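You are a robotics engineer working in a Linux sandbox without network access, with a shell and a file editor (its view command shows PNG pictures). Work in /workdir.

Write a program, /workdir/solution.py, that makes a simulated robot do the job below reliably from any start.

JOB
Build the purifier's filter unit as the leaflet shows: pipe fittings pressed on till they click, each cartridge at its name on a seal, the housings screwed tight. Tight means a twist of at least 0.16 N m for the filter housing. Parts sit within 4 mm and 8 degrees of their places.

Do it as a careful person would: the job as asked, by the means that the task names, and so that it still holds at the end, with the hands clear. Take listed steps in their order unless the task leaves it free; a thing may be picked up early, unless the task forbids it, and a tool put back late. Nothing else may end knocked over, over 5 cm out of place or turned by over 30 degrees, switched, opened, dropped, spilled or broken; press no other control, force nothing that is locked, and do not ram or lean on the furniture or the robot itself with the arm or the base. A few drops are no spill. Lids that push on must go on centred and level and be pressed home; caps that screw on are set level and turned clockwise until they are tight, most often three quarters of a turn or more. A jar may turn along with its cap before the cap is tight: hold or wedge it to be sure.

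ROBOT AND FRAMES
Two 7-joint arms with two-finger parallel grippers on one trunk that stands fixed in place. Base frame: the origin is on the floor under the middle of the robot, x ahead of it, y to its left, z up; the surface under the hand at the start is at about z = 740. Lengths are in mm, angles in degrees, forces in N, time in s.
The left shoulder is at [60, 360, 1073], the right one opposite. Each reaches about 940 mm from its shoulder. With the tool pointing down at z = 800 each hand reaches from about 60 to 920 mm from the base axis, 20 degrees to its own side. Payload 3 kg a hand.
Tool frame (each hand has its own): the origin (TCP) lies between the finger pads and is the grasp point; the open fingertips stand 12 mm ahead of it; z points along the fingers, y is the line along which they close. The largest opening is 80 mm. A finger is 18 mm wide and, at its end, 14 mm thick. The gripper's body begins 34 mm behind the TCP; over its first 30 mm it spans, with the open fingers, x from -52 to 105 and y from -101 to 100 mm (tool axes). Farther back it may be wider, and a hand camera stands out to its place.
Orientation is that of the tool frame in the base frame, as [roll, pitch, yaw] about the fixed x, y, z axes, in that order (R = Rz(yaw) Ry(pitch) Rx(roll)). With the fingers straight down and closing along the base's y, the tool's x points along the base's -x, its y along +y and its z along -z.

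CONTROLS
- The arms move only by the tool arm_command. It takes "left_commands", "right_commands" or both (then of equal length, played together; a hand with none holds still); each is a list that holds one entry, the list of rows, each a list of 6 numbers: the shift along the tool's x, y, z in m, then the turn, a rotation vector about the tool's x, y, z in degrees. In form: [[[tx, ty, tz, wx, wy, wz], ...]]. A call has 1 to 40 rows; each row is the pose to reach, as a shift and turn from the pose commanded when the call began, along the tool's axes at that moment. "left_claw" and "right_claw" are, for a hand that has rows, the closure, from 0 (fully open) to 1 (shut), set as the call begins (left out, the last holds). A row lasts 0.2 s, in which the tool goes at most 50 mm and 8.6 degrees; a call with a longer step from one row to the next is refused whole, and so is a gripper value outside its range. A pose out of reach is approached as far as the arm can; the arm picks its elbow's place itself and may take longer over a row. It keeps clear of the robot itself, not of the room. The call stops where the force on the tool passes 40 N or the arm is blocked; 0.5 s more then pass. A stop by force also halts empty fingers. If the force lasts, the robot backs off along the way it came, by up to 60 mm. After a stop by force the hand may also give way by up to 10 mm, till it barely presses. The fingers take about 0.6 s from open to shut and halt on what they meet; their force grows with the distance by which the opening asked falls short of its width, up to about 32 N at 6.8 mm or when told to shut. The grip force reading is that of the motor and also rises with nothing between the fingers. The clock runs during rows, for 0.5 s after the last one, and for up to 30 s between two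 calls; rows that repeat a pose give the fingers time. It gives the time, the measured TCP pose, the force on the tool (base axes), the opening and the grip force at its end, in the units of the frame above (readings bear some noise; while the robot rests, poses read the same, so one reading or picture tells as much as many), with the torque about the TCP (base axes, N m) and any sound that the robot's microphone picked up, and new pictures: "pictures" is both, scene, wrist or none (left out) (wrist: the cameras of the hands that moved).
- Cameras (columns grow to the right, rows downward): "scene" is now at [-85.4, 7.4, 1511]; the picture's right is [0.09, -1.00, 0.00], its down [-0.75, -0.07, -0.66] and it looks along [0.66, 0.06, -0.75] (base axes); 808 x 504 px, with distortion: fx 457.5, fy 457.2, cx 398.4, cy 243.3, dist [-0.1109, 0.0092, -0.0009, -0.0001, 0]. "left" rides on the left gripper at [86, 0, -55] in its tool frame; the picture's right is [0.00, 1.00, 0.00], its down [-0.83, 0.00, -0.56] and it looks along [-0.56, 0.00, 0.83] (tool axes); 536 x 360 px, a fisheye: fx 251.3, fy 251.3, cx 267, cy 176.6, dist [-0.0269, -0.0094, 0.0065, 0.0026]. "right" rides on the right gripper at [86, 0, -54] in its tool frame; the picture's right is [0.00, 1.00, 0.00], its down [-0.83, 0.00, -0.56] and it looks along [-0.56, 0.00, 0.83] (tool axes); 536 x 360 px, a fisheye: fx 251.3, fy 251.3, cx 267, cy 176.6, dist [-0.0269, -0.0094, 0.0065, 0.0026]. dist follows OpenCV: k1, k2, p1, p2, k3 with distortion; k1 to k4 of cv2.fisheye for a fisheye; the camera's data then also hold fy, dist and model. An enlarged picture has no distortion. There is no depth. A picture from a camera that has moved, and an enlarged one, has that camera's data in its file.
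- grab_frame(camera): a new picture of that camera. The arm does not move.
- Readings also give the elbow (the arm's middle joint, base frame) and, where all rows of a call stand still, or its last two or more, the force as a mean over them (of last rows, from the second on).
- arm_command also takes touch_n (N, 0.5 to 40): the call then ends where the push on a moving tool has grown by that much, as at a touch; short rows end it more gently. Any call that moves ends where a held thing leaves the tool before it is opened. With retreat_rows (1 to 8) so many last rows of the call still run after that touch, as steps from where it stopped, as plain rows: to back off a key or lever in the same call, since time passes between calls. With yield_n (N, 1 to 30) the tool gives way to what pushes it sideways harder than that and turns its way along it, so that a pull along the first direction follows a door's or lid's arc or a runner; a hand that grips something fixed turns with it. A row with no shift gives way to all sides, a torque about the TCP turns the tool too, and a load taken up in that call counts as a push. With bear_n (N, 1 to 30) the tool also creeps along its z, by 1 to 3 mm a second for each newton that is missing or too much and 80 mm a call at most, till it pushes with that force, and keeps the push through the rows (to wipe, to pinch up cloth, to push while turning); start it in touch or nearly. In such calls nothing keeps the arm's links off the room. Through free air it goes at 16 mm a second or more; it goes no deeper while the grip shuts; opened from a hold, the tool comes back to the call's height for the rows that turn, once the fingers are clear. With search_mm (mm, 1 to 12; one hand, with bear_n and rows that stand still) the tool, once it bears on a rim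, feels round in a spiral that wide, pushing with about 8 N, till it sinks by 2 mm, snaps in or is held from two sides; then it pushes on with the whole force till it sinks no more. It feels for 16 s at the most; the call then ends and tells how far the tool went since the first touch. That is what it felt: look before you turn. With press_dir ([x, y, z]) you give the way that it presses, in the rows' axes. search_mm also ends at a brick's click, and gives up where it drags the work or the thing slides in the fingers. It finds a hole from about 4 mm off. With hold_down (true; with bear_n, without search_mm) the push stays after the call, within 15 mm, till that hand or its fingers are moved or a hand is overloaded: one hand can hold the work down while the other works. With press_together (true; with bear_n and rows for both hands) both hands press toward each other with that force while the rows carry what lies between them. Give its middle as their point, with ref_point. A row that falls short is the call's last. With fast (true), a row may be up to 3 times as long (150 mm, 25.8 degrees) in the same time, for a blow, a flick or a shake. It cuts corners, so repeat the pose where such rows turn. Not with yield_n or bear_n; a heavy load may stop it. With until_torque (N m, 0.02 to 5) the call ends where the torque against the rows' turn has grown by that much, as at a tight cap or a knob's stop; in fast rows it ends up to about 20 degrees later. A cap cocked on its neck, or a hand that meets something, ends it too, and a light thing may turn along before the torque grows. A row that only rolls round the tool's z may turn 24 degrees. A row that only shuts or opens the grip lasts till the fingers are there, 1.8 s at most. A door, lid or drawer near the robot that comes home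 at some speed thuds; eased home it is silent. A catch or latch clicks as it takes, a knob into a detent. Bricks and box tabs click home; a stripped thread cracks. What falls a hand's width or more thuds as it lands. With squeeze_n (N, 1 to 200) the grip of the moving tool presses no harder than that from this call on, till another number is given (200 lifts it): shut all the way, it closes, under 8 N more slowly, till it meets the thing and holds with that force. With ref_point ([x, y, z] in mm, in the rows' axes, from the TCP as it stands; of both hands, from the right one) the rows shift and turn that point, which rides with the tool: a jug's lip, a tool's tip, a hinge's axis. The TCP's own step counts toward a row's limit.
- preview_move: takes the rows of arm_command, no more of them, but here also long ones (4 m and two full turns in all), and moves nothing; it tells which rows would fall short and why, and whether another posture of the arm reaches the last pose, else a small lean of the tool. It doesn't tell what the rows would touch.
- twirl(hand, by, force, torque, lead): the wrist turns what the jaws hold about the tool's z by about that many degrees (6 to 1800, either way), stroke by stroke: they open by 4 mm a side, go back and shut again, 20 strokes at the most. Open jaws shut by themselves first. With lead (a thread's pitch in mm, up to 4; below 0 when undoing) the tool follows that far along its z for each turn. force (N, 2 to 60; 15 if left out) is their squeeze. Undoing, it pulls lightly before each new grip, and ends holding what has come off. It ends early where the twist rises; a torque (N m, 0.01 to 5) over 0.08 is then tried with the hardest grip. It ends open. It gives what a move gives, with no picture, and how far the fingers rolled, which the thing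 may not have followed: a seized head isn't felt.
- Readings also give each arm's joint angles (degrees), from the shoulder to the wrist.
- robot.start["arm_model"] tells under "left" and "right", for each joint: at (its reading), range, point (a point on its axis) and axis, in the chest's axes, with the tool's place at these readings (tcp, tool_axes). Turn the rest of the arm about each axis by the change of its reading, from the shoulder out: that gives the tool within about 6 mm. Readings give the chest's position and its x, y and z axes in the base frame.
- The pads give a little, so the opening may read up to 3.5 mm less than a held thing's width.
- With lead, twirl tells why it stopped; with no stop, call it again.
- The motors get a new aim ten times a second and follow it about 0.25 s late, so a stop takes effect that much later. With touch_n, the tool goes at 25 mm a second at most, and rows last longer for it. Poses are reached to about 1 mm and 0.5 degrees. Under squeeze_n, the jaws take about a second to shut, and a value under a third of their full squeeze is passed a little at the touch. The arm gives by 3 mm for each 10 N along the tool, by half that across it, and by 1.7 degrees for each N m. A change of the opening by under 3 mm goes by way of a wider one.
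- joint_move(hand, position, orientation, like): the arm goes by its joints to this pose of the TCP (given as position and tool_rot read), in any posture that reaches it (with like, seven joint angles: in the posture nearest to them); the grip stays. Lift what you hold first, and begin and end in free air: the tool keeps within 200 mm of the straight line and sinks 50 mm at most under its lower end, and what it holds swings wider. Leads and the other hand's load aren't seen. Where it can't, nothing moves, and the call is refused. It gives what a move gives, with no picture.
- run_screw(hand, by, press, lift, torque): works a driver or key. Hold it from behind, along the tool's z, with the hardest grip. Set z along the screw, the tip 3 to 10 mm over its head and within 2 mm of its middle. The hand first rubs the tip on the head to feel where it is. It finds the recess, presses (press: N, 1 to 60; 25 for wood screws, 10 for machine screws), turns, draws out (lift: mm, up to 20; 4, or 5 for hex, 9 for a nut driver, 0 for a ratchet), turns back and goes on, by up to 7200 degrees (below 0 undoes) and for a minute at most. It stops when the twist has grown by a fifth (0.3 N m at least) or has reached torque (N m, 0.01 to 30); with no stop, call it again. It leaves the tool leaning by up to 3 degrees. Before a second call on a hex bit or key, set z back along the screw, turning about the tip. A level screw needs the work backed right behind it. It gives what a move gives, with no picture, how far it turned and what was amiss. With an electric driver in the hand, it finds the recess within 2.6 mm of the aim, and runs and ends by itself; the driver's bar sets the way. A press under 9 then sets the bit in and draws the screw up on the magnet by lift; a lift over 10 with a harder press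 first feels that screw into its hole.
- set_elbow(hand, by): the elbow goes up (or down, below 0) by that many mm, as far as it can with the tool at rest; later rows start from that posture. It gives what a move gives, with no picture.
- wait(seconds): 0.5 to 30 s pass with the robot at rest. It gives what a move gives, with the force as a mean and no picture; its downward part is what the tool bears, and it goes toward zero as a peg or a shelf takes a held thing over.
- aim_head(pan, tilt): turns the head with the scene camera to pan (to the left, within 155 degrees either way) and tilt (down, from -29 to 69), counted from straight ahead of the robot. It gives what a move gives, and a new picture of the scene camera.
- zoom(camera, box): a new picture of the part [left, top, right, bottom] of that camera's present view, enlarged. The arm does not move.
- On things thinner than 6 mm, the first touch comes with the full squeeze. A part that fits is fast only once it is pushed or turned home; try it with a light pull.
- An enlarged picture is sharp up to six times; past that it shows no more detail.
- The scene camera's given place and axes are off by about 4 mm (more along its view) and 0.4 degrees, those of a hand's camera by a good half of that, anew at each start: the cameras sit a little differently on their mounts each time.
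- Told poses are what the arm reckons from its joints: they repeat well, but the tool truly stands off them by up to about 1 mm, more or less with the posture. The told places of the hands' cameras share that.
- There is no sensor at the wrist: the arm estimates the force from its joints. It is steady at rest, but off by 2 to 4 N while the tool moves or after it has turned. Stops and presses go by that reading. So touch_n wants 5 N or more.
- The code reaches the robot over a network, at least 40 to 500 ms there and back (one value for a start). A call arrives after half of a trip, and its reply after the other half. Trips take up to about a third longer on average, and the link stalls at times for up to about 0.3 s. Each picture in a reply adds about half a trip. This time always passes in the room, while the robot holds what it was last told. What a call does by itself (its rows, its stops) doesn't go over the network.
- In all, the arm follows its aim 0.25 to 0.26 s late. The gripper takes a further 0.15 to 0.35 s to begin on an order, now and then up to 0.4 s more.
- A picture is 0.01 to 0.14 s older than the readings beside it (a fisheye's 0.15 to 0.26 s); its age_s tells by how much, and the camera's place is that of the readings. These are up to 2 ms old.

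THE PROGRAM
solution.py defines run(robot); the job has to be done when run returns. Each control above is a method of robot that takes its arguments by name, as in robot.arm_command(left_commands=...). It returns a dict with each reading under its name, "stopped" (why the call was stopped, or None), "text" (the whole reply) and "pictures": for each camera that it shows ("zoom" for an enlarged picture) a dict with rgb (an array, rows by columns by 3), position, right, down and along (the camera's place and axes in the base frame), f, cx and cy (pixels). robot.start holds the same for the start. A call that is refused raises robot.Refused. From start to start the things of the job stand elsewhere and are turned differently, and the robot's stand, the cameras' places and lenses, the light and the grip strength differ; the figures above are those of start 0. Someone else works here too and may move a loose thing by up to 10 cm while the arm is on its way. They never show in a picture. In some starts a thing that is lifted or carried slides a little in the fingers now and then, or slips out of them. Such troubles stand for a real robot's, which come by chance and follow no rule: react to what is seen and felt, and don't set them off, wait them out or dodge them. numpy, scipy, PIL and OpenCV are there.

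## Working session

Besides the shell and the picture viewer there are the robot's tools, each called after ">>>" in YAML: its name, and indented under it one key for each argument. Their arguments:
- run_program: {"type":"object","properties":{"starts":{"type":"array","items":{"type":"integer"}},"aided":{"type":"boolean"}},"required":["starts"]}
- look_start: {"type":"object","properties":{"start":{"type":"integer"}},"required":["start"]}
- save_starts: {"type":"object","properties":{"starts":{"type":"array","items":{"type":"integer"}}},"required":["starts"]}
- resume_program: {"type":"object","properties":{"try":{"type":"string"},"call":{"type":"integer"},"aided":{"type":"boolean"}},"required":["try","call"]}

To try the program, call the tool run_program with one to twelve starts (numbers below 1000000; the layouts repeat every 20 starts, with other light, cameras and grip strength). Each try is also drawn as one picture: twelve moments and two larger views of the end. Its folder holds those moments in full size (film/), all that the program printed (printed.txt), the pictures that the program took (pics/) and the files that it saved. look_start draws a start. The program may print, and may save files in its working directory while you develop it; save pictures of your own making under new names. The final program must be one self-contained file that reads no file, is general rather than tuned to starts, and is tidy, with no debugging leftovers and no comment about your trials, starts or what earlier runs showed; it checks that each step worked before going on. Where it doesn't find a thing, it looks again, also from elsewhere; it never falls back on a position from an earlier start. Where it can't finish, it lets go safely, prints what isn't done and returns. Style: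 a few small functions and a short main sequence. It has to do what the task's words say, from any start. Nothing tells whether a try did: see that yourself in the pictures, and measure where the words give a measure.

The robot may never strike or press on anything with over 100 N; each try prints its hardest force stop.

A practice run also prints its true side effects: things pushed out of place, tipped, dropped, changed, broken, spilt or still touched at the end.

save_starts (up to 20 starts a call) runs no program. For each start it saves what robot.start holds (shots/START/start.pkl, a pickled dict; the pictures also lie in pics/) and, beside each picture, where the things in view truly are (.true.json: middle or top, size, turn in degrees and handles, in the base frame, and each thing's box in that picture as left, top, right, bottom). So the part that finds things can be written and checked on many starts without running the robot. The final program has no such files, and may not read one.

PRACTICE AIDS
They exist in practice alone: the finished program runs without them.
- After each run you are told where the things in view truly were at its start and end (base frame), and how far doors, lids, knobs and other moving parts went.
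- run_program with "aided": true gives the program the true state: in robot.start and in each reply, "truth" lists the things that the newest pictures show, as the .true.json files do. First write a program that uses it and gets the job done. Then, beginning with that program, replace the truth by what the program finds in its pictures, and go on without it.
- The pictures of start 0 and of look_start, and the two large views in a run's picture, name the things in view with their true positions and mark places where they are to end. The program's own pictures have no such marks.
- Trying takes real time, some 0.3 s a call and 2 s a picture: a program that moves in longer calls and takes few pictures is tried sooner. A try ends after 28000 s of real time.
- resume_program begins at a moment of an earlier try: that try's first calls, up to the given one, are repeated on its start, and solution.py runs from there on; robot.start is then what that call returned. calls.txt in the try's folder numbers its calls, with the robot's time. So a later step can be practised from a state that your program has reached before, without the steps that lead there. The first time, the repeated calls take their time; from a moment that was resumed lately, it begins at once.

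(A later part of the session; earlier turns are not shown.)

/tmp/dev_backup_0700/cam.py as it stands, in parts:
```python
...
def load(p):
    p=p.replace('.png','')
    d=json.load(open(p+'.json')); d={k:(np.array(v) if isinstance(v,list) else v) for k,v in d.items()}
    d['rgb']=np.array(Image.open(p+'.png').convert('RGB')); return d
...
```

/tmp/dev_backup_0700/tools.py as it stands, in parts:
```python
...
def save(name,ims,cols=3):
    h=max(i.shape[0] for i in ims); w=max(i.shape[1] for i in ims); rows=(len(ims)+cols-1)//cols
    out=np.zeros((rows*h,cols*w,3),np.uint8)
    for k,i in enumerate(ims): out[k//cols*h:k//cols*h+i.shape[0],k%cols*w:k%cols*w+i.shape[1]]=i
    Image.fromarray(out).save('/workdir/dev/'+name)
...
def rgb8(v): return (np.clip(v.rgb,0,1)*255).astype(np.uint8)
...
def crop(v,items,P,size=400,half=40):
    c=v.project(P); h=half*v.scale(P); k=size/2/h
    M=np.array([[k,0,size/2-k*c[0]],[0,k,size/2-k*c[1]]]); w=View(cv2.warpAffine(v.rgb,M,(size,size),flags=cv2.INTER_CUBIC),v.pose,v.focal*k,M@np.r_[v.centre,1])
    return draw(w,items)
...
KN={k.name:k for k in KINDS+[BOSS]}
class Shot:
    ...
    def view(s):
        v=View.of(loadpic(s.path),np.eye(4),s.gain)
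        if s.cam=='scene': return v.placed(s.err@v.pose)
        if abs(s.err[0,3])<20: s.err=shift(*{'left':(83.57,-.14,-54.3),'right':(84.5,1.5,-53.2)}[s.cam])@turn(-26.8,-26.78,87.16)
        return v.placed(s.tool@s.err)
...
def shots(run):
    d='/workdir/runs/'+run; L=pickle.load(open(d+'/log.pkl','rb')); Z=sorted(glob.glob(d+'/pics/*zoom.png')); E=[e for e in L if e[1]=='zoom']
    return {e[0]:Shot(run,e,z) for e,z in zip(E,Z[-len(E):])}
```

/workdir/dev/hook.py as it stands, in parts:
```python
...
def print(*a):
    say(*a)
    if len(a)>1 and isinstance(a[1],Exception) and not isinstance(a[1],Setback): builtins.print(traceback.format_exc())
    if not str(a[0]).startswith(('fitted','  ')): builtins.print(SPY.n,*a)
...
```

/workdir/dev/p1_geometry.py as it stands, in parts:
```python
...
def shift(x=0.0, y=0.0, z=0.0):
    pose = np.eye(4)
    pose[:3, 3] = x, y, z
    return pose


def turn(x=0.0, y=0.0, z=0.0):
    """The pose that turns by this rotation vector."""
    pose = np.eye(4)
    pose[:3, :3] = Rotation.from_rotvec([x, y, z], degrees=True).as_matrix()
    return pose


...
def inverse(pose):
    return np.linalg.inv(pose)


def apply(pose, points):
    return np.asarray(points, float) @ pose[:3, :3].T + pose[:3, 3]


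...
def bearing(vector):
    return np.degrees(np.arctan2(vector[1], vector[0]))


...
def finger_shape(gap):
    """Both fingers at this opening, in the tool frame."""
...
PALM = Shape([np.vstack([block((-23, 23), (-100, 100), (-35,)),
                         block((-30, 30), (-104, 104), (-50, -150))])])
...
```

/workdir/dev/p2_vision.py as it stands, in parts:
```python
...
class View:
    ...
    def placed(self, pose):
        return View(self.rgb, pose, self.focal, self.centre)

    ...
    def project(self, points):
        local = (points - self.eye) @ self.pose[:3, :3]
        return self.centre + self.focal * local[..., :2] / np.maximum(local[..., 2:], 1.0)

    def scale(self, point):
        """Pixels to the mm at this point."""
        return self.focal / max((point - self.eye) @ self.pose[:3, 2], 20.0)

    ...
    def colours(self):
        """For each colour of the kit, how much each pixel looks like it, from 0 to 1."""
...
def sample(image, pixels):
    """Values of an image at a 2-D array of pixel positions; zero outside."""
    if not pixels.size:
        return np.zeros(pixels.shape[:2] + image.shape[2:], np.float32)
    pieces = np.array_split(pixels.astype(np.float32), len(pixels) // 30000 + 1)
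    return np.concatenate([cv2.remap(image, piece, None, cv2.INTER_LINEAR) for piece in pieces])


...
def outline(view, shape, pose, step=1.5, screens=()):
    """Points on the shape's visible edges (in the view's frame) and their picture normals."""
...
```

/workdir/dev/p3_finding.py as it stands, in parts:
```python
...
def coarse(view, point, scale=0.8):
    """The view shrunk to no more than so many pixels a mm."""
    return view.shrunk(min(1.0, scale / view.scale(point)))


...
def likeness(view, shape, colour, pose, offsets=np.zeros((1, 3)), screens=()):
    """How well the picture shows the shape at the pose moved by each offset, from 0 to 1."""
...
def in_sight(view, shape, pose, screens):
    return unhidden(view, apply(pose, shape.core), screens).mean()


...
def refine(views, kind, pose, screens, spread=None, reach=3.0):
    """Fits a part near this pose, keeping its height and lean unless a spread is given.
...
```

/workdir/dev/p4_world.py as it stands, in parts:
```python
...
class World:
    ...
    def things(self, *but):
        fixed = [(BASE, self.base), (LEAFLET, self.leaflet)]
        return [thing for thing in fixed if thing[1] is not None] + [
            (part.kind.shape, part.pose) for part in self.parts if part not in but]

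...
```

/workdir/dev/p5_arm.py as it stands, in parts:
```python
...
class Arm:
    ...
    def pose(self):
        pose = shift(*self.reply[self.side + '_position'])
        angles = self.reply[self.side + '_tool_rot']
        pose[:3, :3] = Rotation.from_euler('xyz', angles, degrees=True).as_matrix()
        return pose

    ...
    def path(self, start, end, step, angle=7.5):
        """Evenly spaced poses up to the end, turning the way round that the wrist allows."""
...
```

```bash
cd /workdir/dev; export OMP_NUM_THREADS=1 OPENBLAS_NUM_THREADS=1; cat all.py tools.py v.py; ls ../runs/019_start319/pics | head -8; python3 - <<'EOF'
import pickle,numpy as np
L=pickle.load(open('/workdir/runs/019_start319/log.pkl','rb'))
for n,name,kw,r,st in L:
    if st and 130<=n<=260:
        print(n,kw['camera'],st['where'][-2],[(round(np.degrees(np.arctan2(P[1,0],P[0,0]))),P[:2,3].round(1).tolist()) for k,P,s in st['parts'] if k=='orange elbow'])
EOF
```

```text
import sys; sys.path.insert(0,'/workdir')
import glob
for f in sorted(glob.glob('/workdir/dev/p[1-9]_*.py'))+['/workdir/dev/tools.py']: exec(compile(open(f).read(),f,'exec'))
import json, pickle, glob, sys, time
from PIL import Image
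def loadpic(p):
    p=p.replace('.png','')
    d=json.load(open(p+'.json')); d={k:(np.array(v) if isinstance(v,list) else v) for k,v in d.items()}
    d['rgb']=np.array(Image.open(p+'.png').convert('RGB')); return d
def draw(view,items,zoom=1,img=None):
    im=np.clip(view.rgb*255,0,255).astype(np.uint8) if img is None else img
    if img is None: im=cv2.resize(im,None,fx=zoom,fy=zoom,interpolation=cv2.INTER_CUBIC)
    for it in items:
        shape,pose=it[:2]
        pts,n=outline(view,shape,pose,1.0)
        for u,v in (view.project(pts)+0.5)*zoom-0.5:
            cv2.circle(im,(int(round(u)),int(round(v))),int(view.scale(pts[0])>3),(0,255,255),-1)
        if len(it)>2 and len(pts):
            u,v=view.project(pts).mean(0)*zoom; cv2.putText(im,it[2],(int(u)+10,int(v)),0,0.4,(255,255,0),1)
    return im
def save(name,ims,cols=3):
    h=max(i.shape[0] for i in ims); w=max(i.shape[1] for i in ims); rows=(len(ims)+cols-1)//cols
    out=np.zeros((rows*h,cols*w,3),np.uint8)
    for k,i in enumerate(ims): out[k//cols*h:k//cols*h+i.shape[0],k%cols*w:k%cols*w+i.shape[1]]=i
    Image.fromarray(out).save('/workdir/dev/'+name)
def toolpose(r,h):
    P=shift(*r[h+'_position']); P[:3,:3]=Rotation.from_euler('xyz',r[h+'_tool_rot'],degrees=True).as_matrix(); return P
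np.set_printoptions(precision=2,suppress=True,linewidth=150)
def classes(v):
    m=v.colours; col={'red':(255,0,0),'orange':(255,160,0),'blue':(0,80,255),'green':(0,255,0),'black':(160,0,200),'white':(255,255,255),'wood':(70,50,30)}
    return np.clip(sum(m[k][...,None]*np.array(c) for k,c in col.items()),0,255).astype(np.uint8)
def rgb8(v): return (np.clip(v.rgb,0,1)*255).astype(np.uint8)
def survey_views(d):
    Z=sorted(glob.glob(d+'/pics/*zoom.png')); T,log=pickle.load(open(d+'/log.pkl','rb')); log=dict(log)
    V=[(View.of(loadpic(Z[0])),[])]
    for k,h in enumerate(('left','right')):
        tp=toolpose(log['open '+h],h); v=View.of(loadpic(Z[3+k])); e=mount_error(v.seen_from(tp),80)
        v.pose[:3,3]+=tp[:3,:3]@e; V.append((v,[(finger_shape(80),tp),(PALM,tp)]))
    return T,V
def mounts(s):
    d=f'/workdir/runs/006_start{s}'; Z=sorted(glob.glob(d+'/pics/*zoom.png')); T,log=pickle.load(open(d+'/log.pkl','rb')); log=dict(log); out={}
    for k,h in enumerate(('left','right')):
        v=View.of(loadpic(Z[3+k])).seen_from(toolpose(log['open '+h],h)); out[h]=shift(*(mount_error(v,80)@v.pose[:3,:3]))
    return T,out
def crop(v,items,P,size=400,half=40):
    c=v.project(P); h=half*v.scale(P); k=size/2/h
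    M=np.array([[k,0,size/2-k*c[0]],[0,k,size/2-k*c[1]]]); w=View(cv2.warpAffine(v.rgb,M,(size,size),flags=cv2.INTER_CUBIC),v.pose,v.focal*k,M@np.r_[v.centre,1])
    return draw(w,items)
K={k.name.split()[0]:k for k in KINDS}

def wgain(picture):
    rgb = picture['rgb'].astype(np.float32) / 255
    hue, saturation, value = cv2.split(cv2.cvtColor(cv2.blur(rgb, (5, 5)), cv2.COLOR_RGB2HSV))
    wood = (abs(hue - 31) < 13) & (abs(saturation - 0.5) < 0.19) & (value > 0.15)
    return WOOD / np.median(rgb[wood], 0) if wood.any() else np.float32(1)
View.of=staticmethod(lambda p,e=np.eye(4),gain=None: View(p['rgb'].astype(np.float32)/255*(wgain(p) if gain is None else gain),camera_pose(p)@e,p['f'],(p['cx'],p['cy'])))
View.seen_from=lambda s,f: s.placed(inverse(f)@s.pose)
KN={k.name:k for k in KINDS+[BOSS]}
class Shot:
    def __init__(s,run,entry,path):
        s.n,_,s.kw,s.reply,st=entry; s.path=path; s.st=st; s.cam=s.kw['camera']; s.truth=s.reply.get('truth',[]); s.where=st['where']
        w=s.world=World(); w.base,w.leaflet=st['base'],st['leaflet']; w.parts=[Part(KN[k],p,seat) for k,p,seat in st['parts']]
        s.screens=[]; s.load=None
        if s.cam=='scene': s.err,s.gain=st['head']
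        else:
            s.tool,s.gap,ld,s.err,s.gain=st['arms'][s.cam]; s.hand=[(finger_shape(round(s.gap)),s.tool),(PALM,s.tool)]; s.screens=list(s.hand)
            if ld: s.load=Part(KN[ld[0]],ld[1]); s.screens.append((s.load.kind.shape,s.tool@ld[1])); w.carried=s.load.kind
    @cached_property
    def view(s):
        v=View.of(loadpic(s.path),np.eye(4),s.gain)
        if s.cam=='scene': return v.placed(s.err@v.pose)
        if abs(s.err[0,3])<20: s.err=shift(*{'left':(83.57,-.14,-54.3),'right':(84.5,1.5,-53.2)}[s.cam])@turn(-26.8,-26.78,87.16)
        return v.placed(s.tool@s.err)
    def true(s,name,near=None):
        c=[t for t in s.truth if name.split()[0] in t['name']]
        if not c: return None
        t=c[0] if near is None else min(c,key=lambda t:np.hypot(*(near[:2,3]-t['centre'][:2])))
        return shift(*t['centre'][:2],t['foot_top_z'][0])@turn(z=t['yaw'])
    def show(s,items=None,size=536):
        im=rgb8(s.view).copy()
        for sh,P in (items if items is not None else s.world.things()+s.screens[2:]):
            others=[t for t in s.world.things()+s.screens if t[0] is not sh or apart(t[1],P)>12]
            for u,v in s.view.project(outline(s.view,sh,P,1.5,others)[0]): cv2.circle(im,(round(u),round(v)),0,(0,255,255),-1); im[min(round(v)+1,len(im)-1),round(u)%im.shape[1]]=(0,255,255)
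        cv2.putText(im,str(s.n),(5,20),0,.7,(255,255,0),2); return im
def shots(run):
    d='/workdir/runs/'+run; L=pickle.load(open(d+'/log.pkl','rb')); Z=sorted(glob.glob(d+'/pics/*zoom.png')); E=[e for e in L if e[1]=='zoom']
    return {e[0]:Shot(run,e,z) for e,z in zip(E,Z[-len(E):])}
exec(open('/workdir/dev/all.py').read())
S=shots(sys.argv[1])
if len(sys.argv)<3: print([(n,s.cam[0],[w for w in s.where if w not in('g','look','take','call')][-1]) for n,s in S.items()])
else: save('a.png',[S[int(n)].show() for n in sys.argv[2:]],3)
000_left.json
000_left.png
000_right.json
000_right.png
000_scene.json
000_scene.png
004_scene.json
004_scene.png
132 right line_up []
137 right let_go [(-90, [509.3, -16.4])]
143 left close_in [(-86, [509.5, -16.0])]
146 left close_in [(-87, [510.3, -17.9])]
151 scene sweep [(93, [510.3, -19.0])]
155 left close_in [(93, [510.3, -19.0])]
158 scene sweep [(-87, [509.7, -17.9])]
162 left close_in [(-87, [509.7, -17.9])]
165 left close_in [(-87, [510.5, -17.8])]
170 scene sweep [(93, [510.1, -19.3])]
174 left close_in [(93, [510.1, -19.3])]
177 scene sweep [(-87, [509.6, -17.7])]
181 left close_in [(-87, [509.6, -17.7])]
184 left close_in [(-87, [510.5, -18.2])]
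189 scene sweep [(93, [510.0, -18.9])]
193 left close_in [(93, [510.0, -18.9])]
196 scene sweep [(-87, [509.7, -17.8])]
200 left close_in [(-87, [509.7, -17.8])]
203 left close_in [(-87, [509.7, -17.8])]
210 left line_up [(-87, [509.7, -17.8])]
213 left line_up [(-87, [509.7, -17.8])]
218 left let_go [(-87, [509.7, -17.8])]
221 left close_in [(-87, [509.7, -17.8])]
224 left close_in [(-87, [510.4, -17.9])]
229 scene sweep [(94, [510.1, -19.1])]
233 left close_in [(94, [510.1, -19.1])]
236 scene sweep [(-87, [509.8, -17.7])]
240 left close_in [(-87, [509.8, -17.7])]
243 left close_in [(-87, [509.6, -18.0])]
249 left line_up []
252 left line_up []
260 left let_go [(172, [686.1, 232.4])]
```

```bash
cd /workdir/dev; export OMP_NUM_THREADS=1 OPENBLAS_NUM_THREADS=1; cat > t40.py <<'EOF'
exec(open('/workdir/dev/all.py').read())
S=shots('019_start319'); ims=[]; kind=KN['orange elbow']
for n in (143,146,155,243):
    s=S[n]; p=[p for p in s.world.parts if p.kind is kind][0]; others=s.world.things(p)+s.screens
    for yaw in (-87,93):
        sc,P=refine([s.view],kind,shift(510,-18,740)@turn(z=yaw),others)
        print(n,yaw,round(sc,2),P[:2,3],round(bearing(P[:,0])),in_sight(s.view,kind.shape,P,others))
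        ims.append(crop(s.view,[(kind.shape,P)],apply(P,kind.shape.centre),380,32))
save('a.png',ims,4)
save('b.png',[rgb8(S[n].view) for n in (249,260)],2)
EOF
python3 t40.py
```

```text
143 -87 0.89 [510.28 -17.91] -87 1.0
143 93 0.8 [510.31 -17.97] 92 1.0
146 -87 0.89 [510.27 -18.97] -87 1.0
146 93 0.91 [510.29 -19.02] 93 1.0
155 -87 0.84 [509.66 -17.88] -87 1.0
155 93 0.42 [509.67 -17.94] 94 1.0
243 -87 0.88 [509.93 -17.84] -87 1.0
243 93 0.56 [509.92 -17.99] 92 1.0
```

View /workdir/dev/a.png

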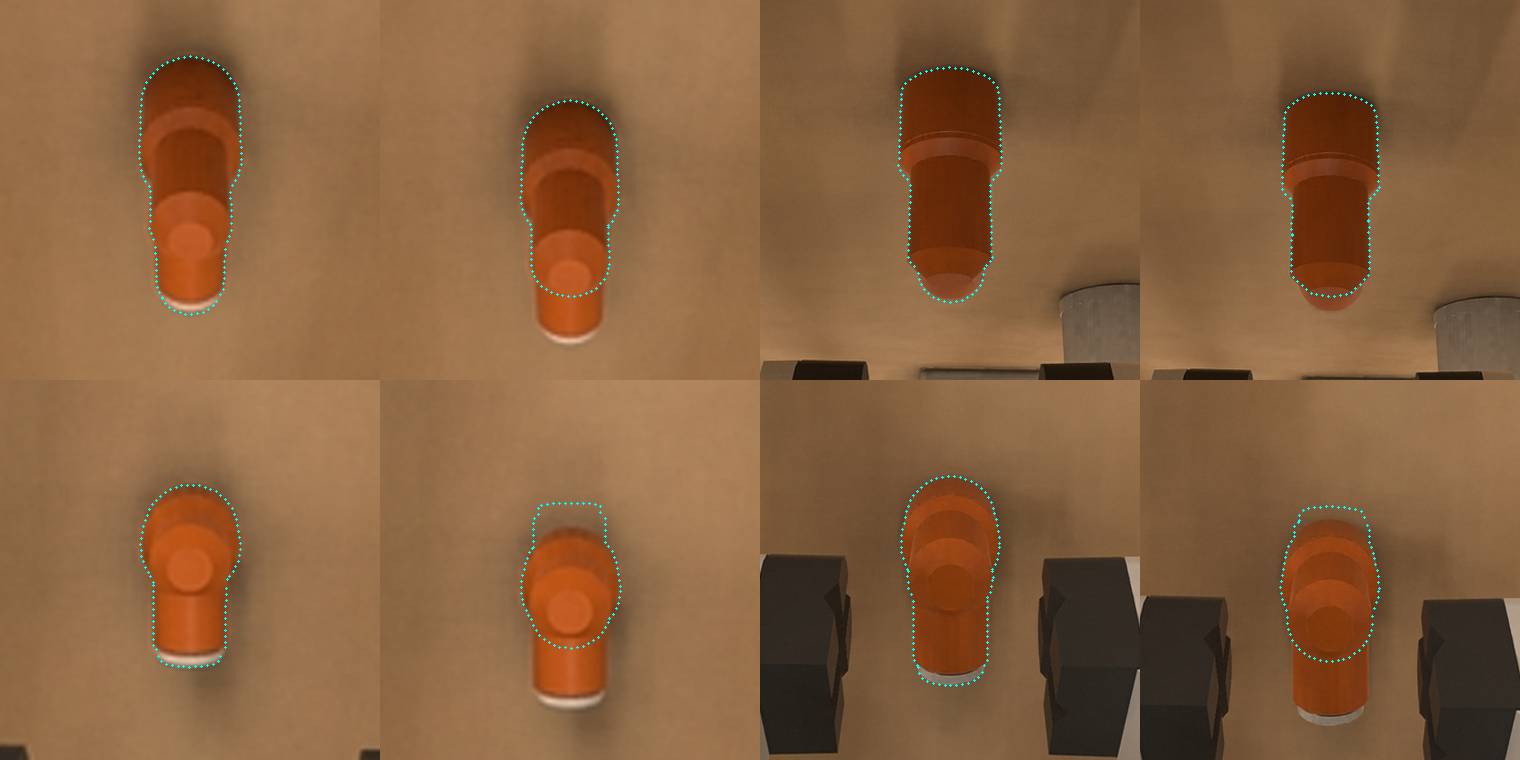

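View /workdir/dev/b.png

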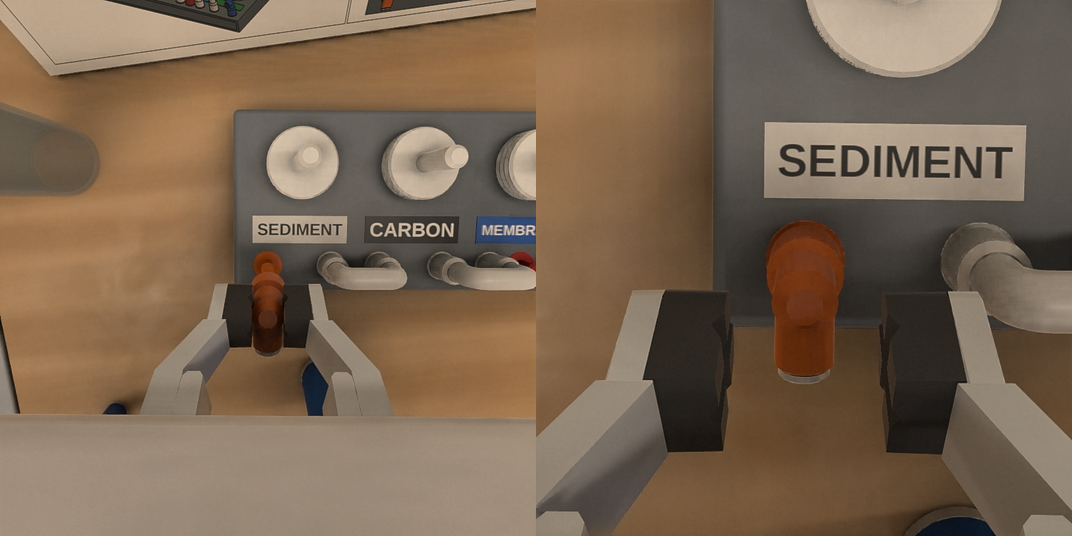

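```bash
cd /workdir/dev; export OMP_NUM_THREADS=1 OPENBLAS_NUM_THREADS=1; cat > t41.py <<'EOF'
exec(open('/workdir/dev/all.py').read())
import os
def spill(view,kind,pose,screens):
    pts,nrm=outline(view,kind.shape,pose,1.0,screens)
    px=view.project(pts)+nrm*view.scale(pose[:3,3])*1.2
    return sample(view.colours[kind.colour],px[None]).mean()
for d in sorted(sum([glob.glob('/workdir/runs/'+p+'*') for p in sys.argv[1:]],[])):
    S=shots(os.path.basename(d)); N=list(S); row=[]
    for i,n in enumerate(N):
        s=S[n]
        if s.load is not None and 'elbow' in s.load.kind.name and S[N[i-1]].load is None:
            kind=s.load.kind; out=[]
            ref=[p for p in S[N[i-1]].world.parts if p.kind is kind][0].pose
            for m in N[i-2:i]:
                t=S[m]; p=[p for p in t.world.parts if p.kind is kind][0]; others=t.world.things(p)+t.screens
                (a,A),(b,B)=[refine([t.view],kind,ref@turn(z=y),others) for y in (0,180)]
                out.append('%.2f/%+.2f/%+.2f'%(a,a-b,spill(t.view,kind,B,others)-spill(t.view,kind,A,others)))
            t=S[N[i+1]]; v=t.view.placed(inverse(t.tool)@t.view.pose); scr=[(finger_shape(round(t.gap)),np.eye(4)),(PALM,np.eye(4))]
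            a,b=[likeness(coarse(v,np.zeros(3),1.5),kind.shape,kind.colour,t.load.pose@turn(z=y),screens=scr)[0] for y in (0,180)]
            tl=np.degrees(np.arcsin(-S[N[i-1]].tool[2,0]))
            print(d[-3:],n,kind.name[:4],'tilt %3.0f'%tl,*out,'hand %.2f/%+.2f'%(a,a-b))
EOF
(python3 t41.py 018 > o1.txt & python3 t41.py 019 > o2.txt; wait); cat o1.txt o2.txt
```

```text
202 129 oran tilt  -0 0.74/+0.31/-0.00 0.68/+0.27/+0.00 hand 0.63/+0.05
202 182 blue tilt  -0 0.84/+0.33/+0.00 0.58/+0.23/+0.00 hand 0.43/+0.09
205 150 oran tilt  -0 0.83/+0.15/+0.17 0.90/+0.10/+0.14 hand 0.64/+0.06
205 198 blue tilt  15 0.86/+0.31/+0.00 0.41/+0.00/-0.00 hand 0.32/+0.07
206 203 oran tilt  15 0.84/+0.15/+0.14 0.79/+0.03/+0.14 hand 0.64/-0.05
206 286 blue tilt  -0 0.83/+0.32/+0.00 0.59/+0.21/+0.00 hand 0.44/+0.11
209 149 oran tilt -15 0.74/+0.47/+0.14 0.79/+0.47/+0.12 hand 0.77/+0.29
209 170 oran tilt  -0 0.73/+0.31/-0.00 0.64/+0.33/+0.00 hand 0.63/+0.18
209 197 blue tilt -15 0.81/+0.53/+0.14 0.84/+0.51/+0.13 hand 0.83/+0.28
209 217 blue tilt   0 0.83/+0.34/+0.00 0.60/+0.23/+0.00 hand 0.48/+0.17
210 112 oran tilt -15 0.75/+0.33/-0.01 0.81/+0.32/+0.00 hand 0.57/+0.29
210 182 blue tilt   0 0.86/+0.35/+0.00 0.72/+0.42/+0.00 hand 0.43/+0.06
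211 158 oran tilt -15 0.76/+0.38/-0.00 0.84/+0.32/+0.00 hand 0.51/+0.26
211 184 blue tilt  30 0.90/+0.16/+0.10 0.90/+0.00/+0.01 hand 0.76/+0.05
211 229 blue tilt  -0 0.80/+0.46/+0.14 0.54/+0.19/+0.00 hand 0.45/+0.10
212 176 oran tilt  -0 0.74/+0.42/+0.15 0.77/+0.44/+0.13 hand 0.75/+0.20
212 196 oran tilt  -0 0.74/+0.31/+0.00 0.64/+0.26/+0.00 hand 0.63/+0.14
212 225 blue tilt -15 0.81/+0.33/+0.00 0.89/+0.40/+0.00 hand 0.49/+0.27
213 118 oran tilt  15 0.83/+0.31/+0.00 0.62/+0.08/+0.00 hand 0.72/+0.25
213 188 blue tilt -15 0.85/+0.43/+0.01 0.84/+0.40/+0.00 hand 0.55/+0.22
214 130 oran tilt  -0 0.86/+0.18/+0.17 0.83/+0.09/+0.15 hand 0.62/+0.08
214 225 blue tilt -15 0.80/+0.33/+0.00 0.87/+0.41/+0.02 hand 0.50/+0.25
215 145 oran tilt  -0 0.85/+0.15/+0.16 0.90/+0.11/+0.14 hand 0.62/+0.10
215 170 blue tilt  -0 0.87/+0.35/+0.00 0.58/+0.22/+0.00 hand 0.40/+0.11
216 129 oran tilt  15 0.79/+0.30/-0.00 0.53/+0.12/-0.00 hand 0.75/+0.11
216 181 blue tilt  -0 0.81/+0.33/+0.00 0.49/+0.23/-0.02 hand 0.37/+0.05
218 107 oran tilt  -0 0.82/+0.16/+0.13 0.88/+0.07/+0.14 hand 0.73/+0.04
218 136 blue tilt  -0 0.87/+0.20/+0.14 0.92/+0.19/+0.11 hand 0.55/-0.12
300 157 oran tilt   0 0.83/+0.17/+0.12 0.87/+0.07/+0.13 hand 0.53/+0.01
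300 186 blue tilt   0 0.88/+0.37/+0.00 0.65/+0.25/+0.00 hand 0.54/+0.18
300 210 blue tilt  -0 0.88/+0.24/+0.13 0.92/+0.17/+0.10 hand 0.64/+0.08
301 136 oran tilt -15 0.75/+0.34/+0.00 0.79/+0.33/+0.00 hand 0.75/+0.15
301 156 oran tilt  -0 0.78/+0.32/+0.00 0.69/+0.30/+0.00 hand 0.65/+0.16
301 181 blue tilt -15 0.86/+0.31/+0.15 0.88/+0.21/+0.15 hand 0.76/+0.04
301 201 blue tilt  30 0.89/+0.12/+0.10 0.84/+0.09/+0.03 hand 0.81/+0.01
302 129 oran tilt  -0 0.73/+0.32/-0.00 0.67/+0.27/+0.00 hand 0.61/+0.03
302 180 blue tilt   0 0.79/+0.36/+0.00 0.60/+0.23/+0.00 hand 0.49/+0.08
303 267 oran tilt -30 0.86/+0.44/+0.17 0.83/+0.22/+0.17 hand 0.73/+0.25
303 318 blue tilt -30 0.81/+0.37/+0.04 0.81/+0.34/+0.00 hand 0.75/+0.29
303 338 blue tilt  15 0.89/+0.35/+0.00 0.56/+0.06/-0.01 hand 0.57/+0.22
304 132 oran tilt  15 0.87/+0.11/+0.13 0.89/+0.08/+0.13 hand 0.68/-0.07
304 180 blue tilt  15 0.90/+0.34/+0.00 0.51/+0.02/+0.00 hand 0.50/+0.15
306 155 oran tilt  15 0.87/+0.31/-0.00 0.67/+0.13/+0.01 hand 0.69/+0.14
306 231 blue tilt   0 0.85/+0.35/+0.00 0.57/+0.20/+0.00 hand 0.45/+0.12
307 166 oran tilt  -0 0.72/+0.31/-0.00 0.63/+0.25/+0.00 hand 0.67/+0.17
307 213 blue tilt  -0 0.90/+0.21/+0.13 0.92/+0.17/+0.05 hand 0.69/+0.14
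308 142 oran tilt   0 0.74/+0.32/+0.00 0.66/+0.31/+0.00 hand 0.66/+0.02
308 164 oran tilt   0 0.82/+0.13/+0.16 0.89/+0.15/+0.14 hand 0.59/+0.15
308 215 blue tilt  15 0.88/+0.34/+0.00 0.57/+0.12/+0.01 hand 0.45/+0.14
311 160 oran tilt   0 0.86/+0.21/+0.15 0.87/+0.10/+0.13 hand 0.62/+0.06
311 281 blue tilt  15 0.88/+0.18/+0.12 0.90/+0.10/+0.08 hand 0.82/+0.01
311 304 blue tilt -15 0.79/+0.33/+0.00 0.77/+0.29/-0.00 hand 0.51/+0.25
315 143 oran tilt  -0 0.82/+0.14/+0.16 0.90/+0.11/+0.14 hand 0.60/+0.08
315 174 blue tilt  -0 0.87/+0.36/+0.00 0.59/+0.22/+0.00 hand 0.38/+0.10
317 110 oran tilt -15 0.68/+0.26/-0.00 0.71/+0.29/-0.02 hand 0.48/+0.14
317 136 blue tilt  -0 0.85/+0.34/+0.00 0.59/+0.22/+0.00 hand 0.19/+0.04
319 129 oran tilt  15 0.77/+0.27/-0.03 0.79/+0.23/+0.02 hand 0.51/-0.03
319 249 oran tilt -30 0.84/+0.42/+0.17 0.88/+0.33/+0.17 hand 0.73/+0.12
319 300 blue tilt  -0 0.86/+0.20/+0.14 0.91/+0.19/+0.11 hand 0.66/+0.06
```

```bash
cd /workdir/dev; export OMP_NUM_THREADS=1 OPENBLAS_NUM_THREADS=1; python3 t39.py 019_start311 176 280 | cut -c1-260;  python3 - <<'EOF'
import pickle,numpy as np
L=pickle.load(open('/workdir/runs/019_start311/log.pkl','rb'))
for n,name,kw,r,st in L:
    if st and 170<=n<=280:
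        print(n,kw['camera'],st['where'][-2],[(round(np.degrees(np.arctan2(P[1,0],P[0,0]))),P[:2,3].round(1).tolist()) for k,P,s in st['parts'] if k=='blue elbow'])
EOF
awk -F'[][ ]' '$2<=175' ../runs/019_start303/dev.txt | grep -v "   load\|lined up" | cut -c1-190;  awk -F'[][ ]' '$2>=350 && $2<=440' ../runs/019_start303/dev.txt | grep -v "   load\|lined up" | cut -c1-190
```

```text
176 right ['let_go', 'look'] 
184 left ['close_in', 'look'] blue elbow[875. 337.] d[ 2.1 -0.3]
187 left ['close_in', 'look'] 
192 scene ['sweep', 'overview'] membrane cartridge[385. 118.] d[-6.4 -1. ] err[-5.9 -0.7]; base d[-3.7 -1.8]
197 right ['close_in', 'look'] sediment cartridge[ 623. -175.] d[-0.8  1.5] err[-0.4 -0. ]; housing[ 724. -203.] d[4.9 1.2] err[-1.  -0.8]
200 right ['close_in', 'look'] GONE housing[ 724.  -202.8]
207 right ['line_up', 'look'] seal[476. 201.] d[-1.6 -2.5] err[-0.7 -1.6]; restrictor[578. 263.] d[ 1.2 -2. ]
210 right ['line_up', 'look'] NEW housing[379.9 270.1] err[0.9 0.1]
215 right ['let_go', 'look'] housing[377. 269.] d[-2.4 -1.5] err[-1.6 -1.3]
222 left ['close_in', 'look'] blue elbow[873. 338.] d[-2.4  2.3]
225 scene ['sweep', 'overview'] 
229 left ['close_in', 'look'] blue elbow[875. 337.] d[ 1.4 -1.4]
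232 left ['close_in', 'look'] blue elbow[875. 335.] d[ 0.9 -1.8]
237 scene ['sweep', 'overview'] 
242 left ['close_in', 'look'] housing[744. 261.] d[4.  0.3] err[ 0.8 -0.8]; housing[826. 243.] d[2.2 0. ] err[-0.6 -1. ]
245 left ['close_in', 'look'] GONE housing[826.4 243. ]
252 left ['line_up', 'look'] seal[ 455. -257.] d[5.5 1. ] err[-1.3 -0.6]
255 left ['line_up', 'look'] NEW housing[409.7 -50.4] err[-0.3 -1.4]
260 left ['let_go', 'look'] 
264 left ['close_in', 'look'] blue elbow[875. 337.] d[-0.6  1.9]
267 scene ['sweep', 'overview'] housing[403. -50.] d[-7.7 -1.1] err[-7.1 -1.4]
271 left ['close_in', 'look'] 
176 right let_go [(-48, [872.9, 336.8])]
184 left close_in [(-48, [872.9, 336.8])]
187 left close_in [(-50, [874.9, 336.5])]
192 scene sweep [(129, [875.5, 335.9])]
197 right close_in [(129, [875.5, 335.9])]
200 right close_in [(129, [875.5, 335.9])]
207 right line_up [(129, [875.5, 335.9])]
210 right line_up [(129, [875.5, 335.9])]
215 right let_go [(129, [875.5, 335.9])]
222 left close_in [(129, [875.5, 335.9])]
225 scene sweep [(-50, [873.2, 338.2])]
229 left close_in [(-50, [873.2, 338.2])]
232 left close_in [(-50, [874.5, 336.8])]
237 scene sweep [(129, [875.5, 335.1])]
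242 left close_in [(129, [875.5, 335.1])]
245 left close_in [(129, [875.5, 335.1])]
252 left line_up [(129, [875.5, 335.1])]
255 left line_up [(129, [875.5, 335.1])]
260 left let_go [(129, [875.5, 335.1])]
264 left close_in [(129, [875.5, 335.1])]
267 scene sweep [(-50, [874.8, 337.0])]
271 left close_in [(-50, [874.8, 337.0])]
274 left close_in [(-48, [874.0, 336.4])]
[21 71s] PICK membrane cartridge left [677. 185.] -> [420. -40. 740.] grip 63/36 cost 14 tilt 0 yaw 30->-90
[29 91s]   gripped gap 35.6 ('err', array([1.4, 1. ]))
[31 96s]   call {} [504.8, 36.9, 846.1] [-2.3, 3.0, 1.3] 0.0 stopped in row 15 (left hand): the held thing left the tool; the commanded  []
[31 96s] setback: stopped in row 15 (left hand): the held thing left the tool; the commanded pose is now the measured one
[45 136s]   level 1 0.94
[45 136s]   GUESS membrane cartridge 0.9 [597.  59. 759.] lean 90 ('err', array([-0.5,  0.3,  1.3]), 90)
[49 152s] PICK membrane cartridge right [567.  79.] -> [420. -40. 812.] grip 15/36 cost 45 tilt 20 yaw -33->90
[58 173s]   gripped gap 35.0 ('err', array([-30.2,  20.2]))
[67 189s]   call {'touch_n': 5} [420.3, -40.6, 796.6] [-2.2, -1.6, 0.3] 35.0 stopped in row 3 (right hand): the force on the tool changed by as much as  []
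[73 200s] PICK sediment cartridge right [ 664. -124.] -> [420. 220. 740.] grip 63/36 cost 22 tilt -0 yaw -45->90
[82 218s]   gripped gap 34.7 ('err', array([0.5, 0.2]))
[91 232s]   call {'touch_n': 5} [419.3, 219.8, 803.0] [-1.1, 0.9, -0.2] 34.7 stopped in row 3 (right hand): the force on the tool changed by as much as  []
[98 251s] PICK link pipe right [681.  29.] -> [ 520. -120.  740.] grip 30/12 cost 12 tilt 0 yaw -10->90
[107 271s]   gripped gap 11.5 ('err', array([1.2, 0.5]))
[115 283s]   call {'touch_n': 5} [520.9, -119.5, 770.0] [-0.2, -1.1, 1.2] 11.5 stopped in row 3 (right hand): the force on the tool changed by as much as  []
[121 293s] PICK link pipe left [686. 109.] -> [540.  80. 740.] grip 30/12 cost 25 tilt -0 yaw -102->-30
[130 312s]   gripped gap 11.5 ('err', array([-0.6, -0.7]))
[138 324s]   call {'touch_n': 5} [540.6, 79.9, 770.7] [0.6, -0.5, 0.9] 11.5 stopped in row 3 (left hand): the force on the tool changed by as much as w []
[142 326s] PICK base left [821.  83.] -> [821.  83. 739.] grip 44/44 cost 85 tilt -30 yaw -179->-179
[151 346s]   gripped gap 44.0 ('err', array([22.5, 37.2]))
[156 356s] setback: the base did not come near enough
[161 366s] PICK base right [756.  13.] -> [756.  13. 740.] grip 43/44 cost 71 tilt 15 yaw 60->60
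[170 388s]   gripped gap 44.0 ('err', array([ 33.3, -28.5]))
[355 696s] PICK restrictor right [900. -41.] -> [ 430. -220.  740.] grip 48/14 cost 186 tilt -50 yaw -180->60
[361 711s]   FORGET restrictor [900. -41. 766.]
[361 711s] setback: the restrictor is not where it was
[368 725s] PICK restrictor right [898. -41.] -> [ 430. -220.  740.] grip 48/14 cost 196 tilt -50 yaw -180->90
[376 748s]   call {'touch_n': 8} [895.0, -41.7, 799.2] [-1.2, 0.5, -1.0] 25.5 stopped in row 5 (right hand): the arm was blocked (forearm on something ou []
[376 748s] setback: the hand met something
[384 762s] PICK housing right [ 760. -176.] -> [550. -90. 740.] grip 118/33 cost 11 tilt 0 yaw -0->60
[393 782s]   gripped gap 33.0 ('err', array([0.3, 0.9]))
[401 794s]   call {'touch_n': 5} [549.9, -89.7, 858.7] [-0.8, 0.1, 1.9] 32.8 stopped in row 3 (right hand): the force on the tool changed by as much as  []
[408 804s] PICK base left [739.  12.] -> [739.  12. 740.] grip 42/44 cost 60 tilt -0 yaw -121->-121
[417 824s]   gripped gap 44.0 ('err', array([ 31., -33.]))
[425 842s] PICK restrictor right [900. -41.] -> [ 430. -220.  740.] grip 49/14 cost 252 tilt 40 yaw -0->90
[434 862s]   gripped gap 12.9 None
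```

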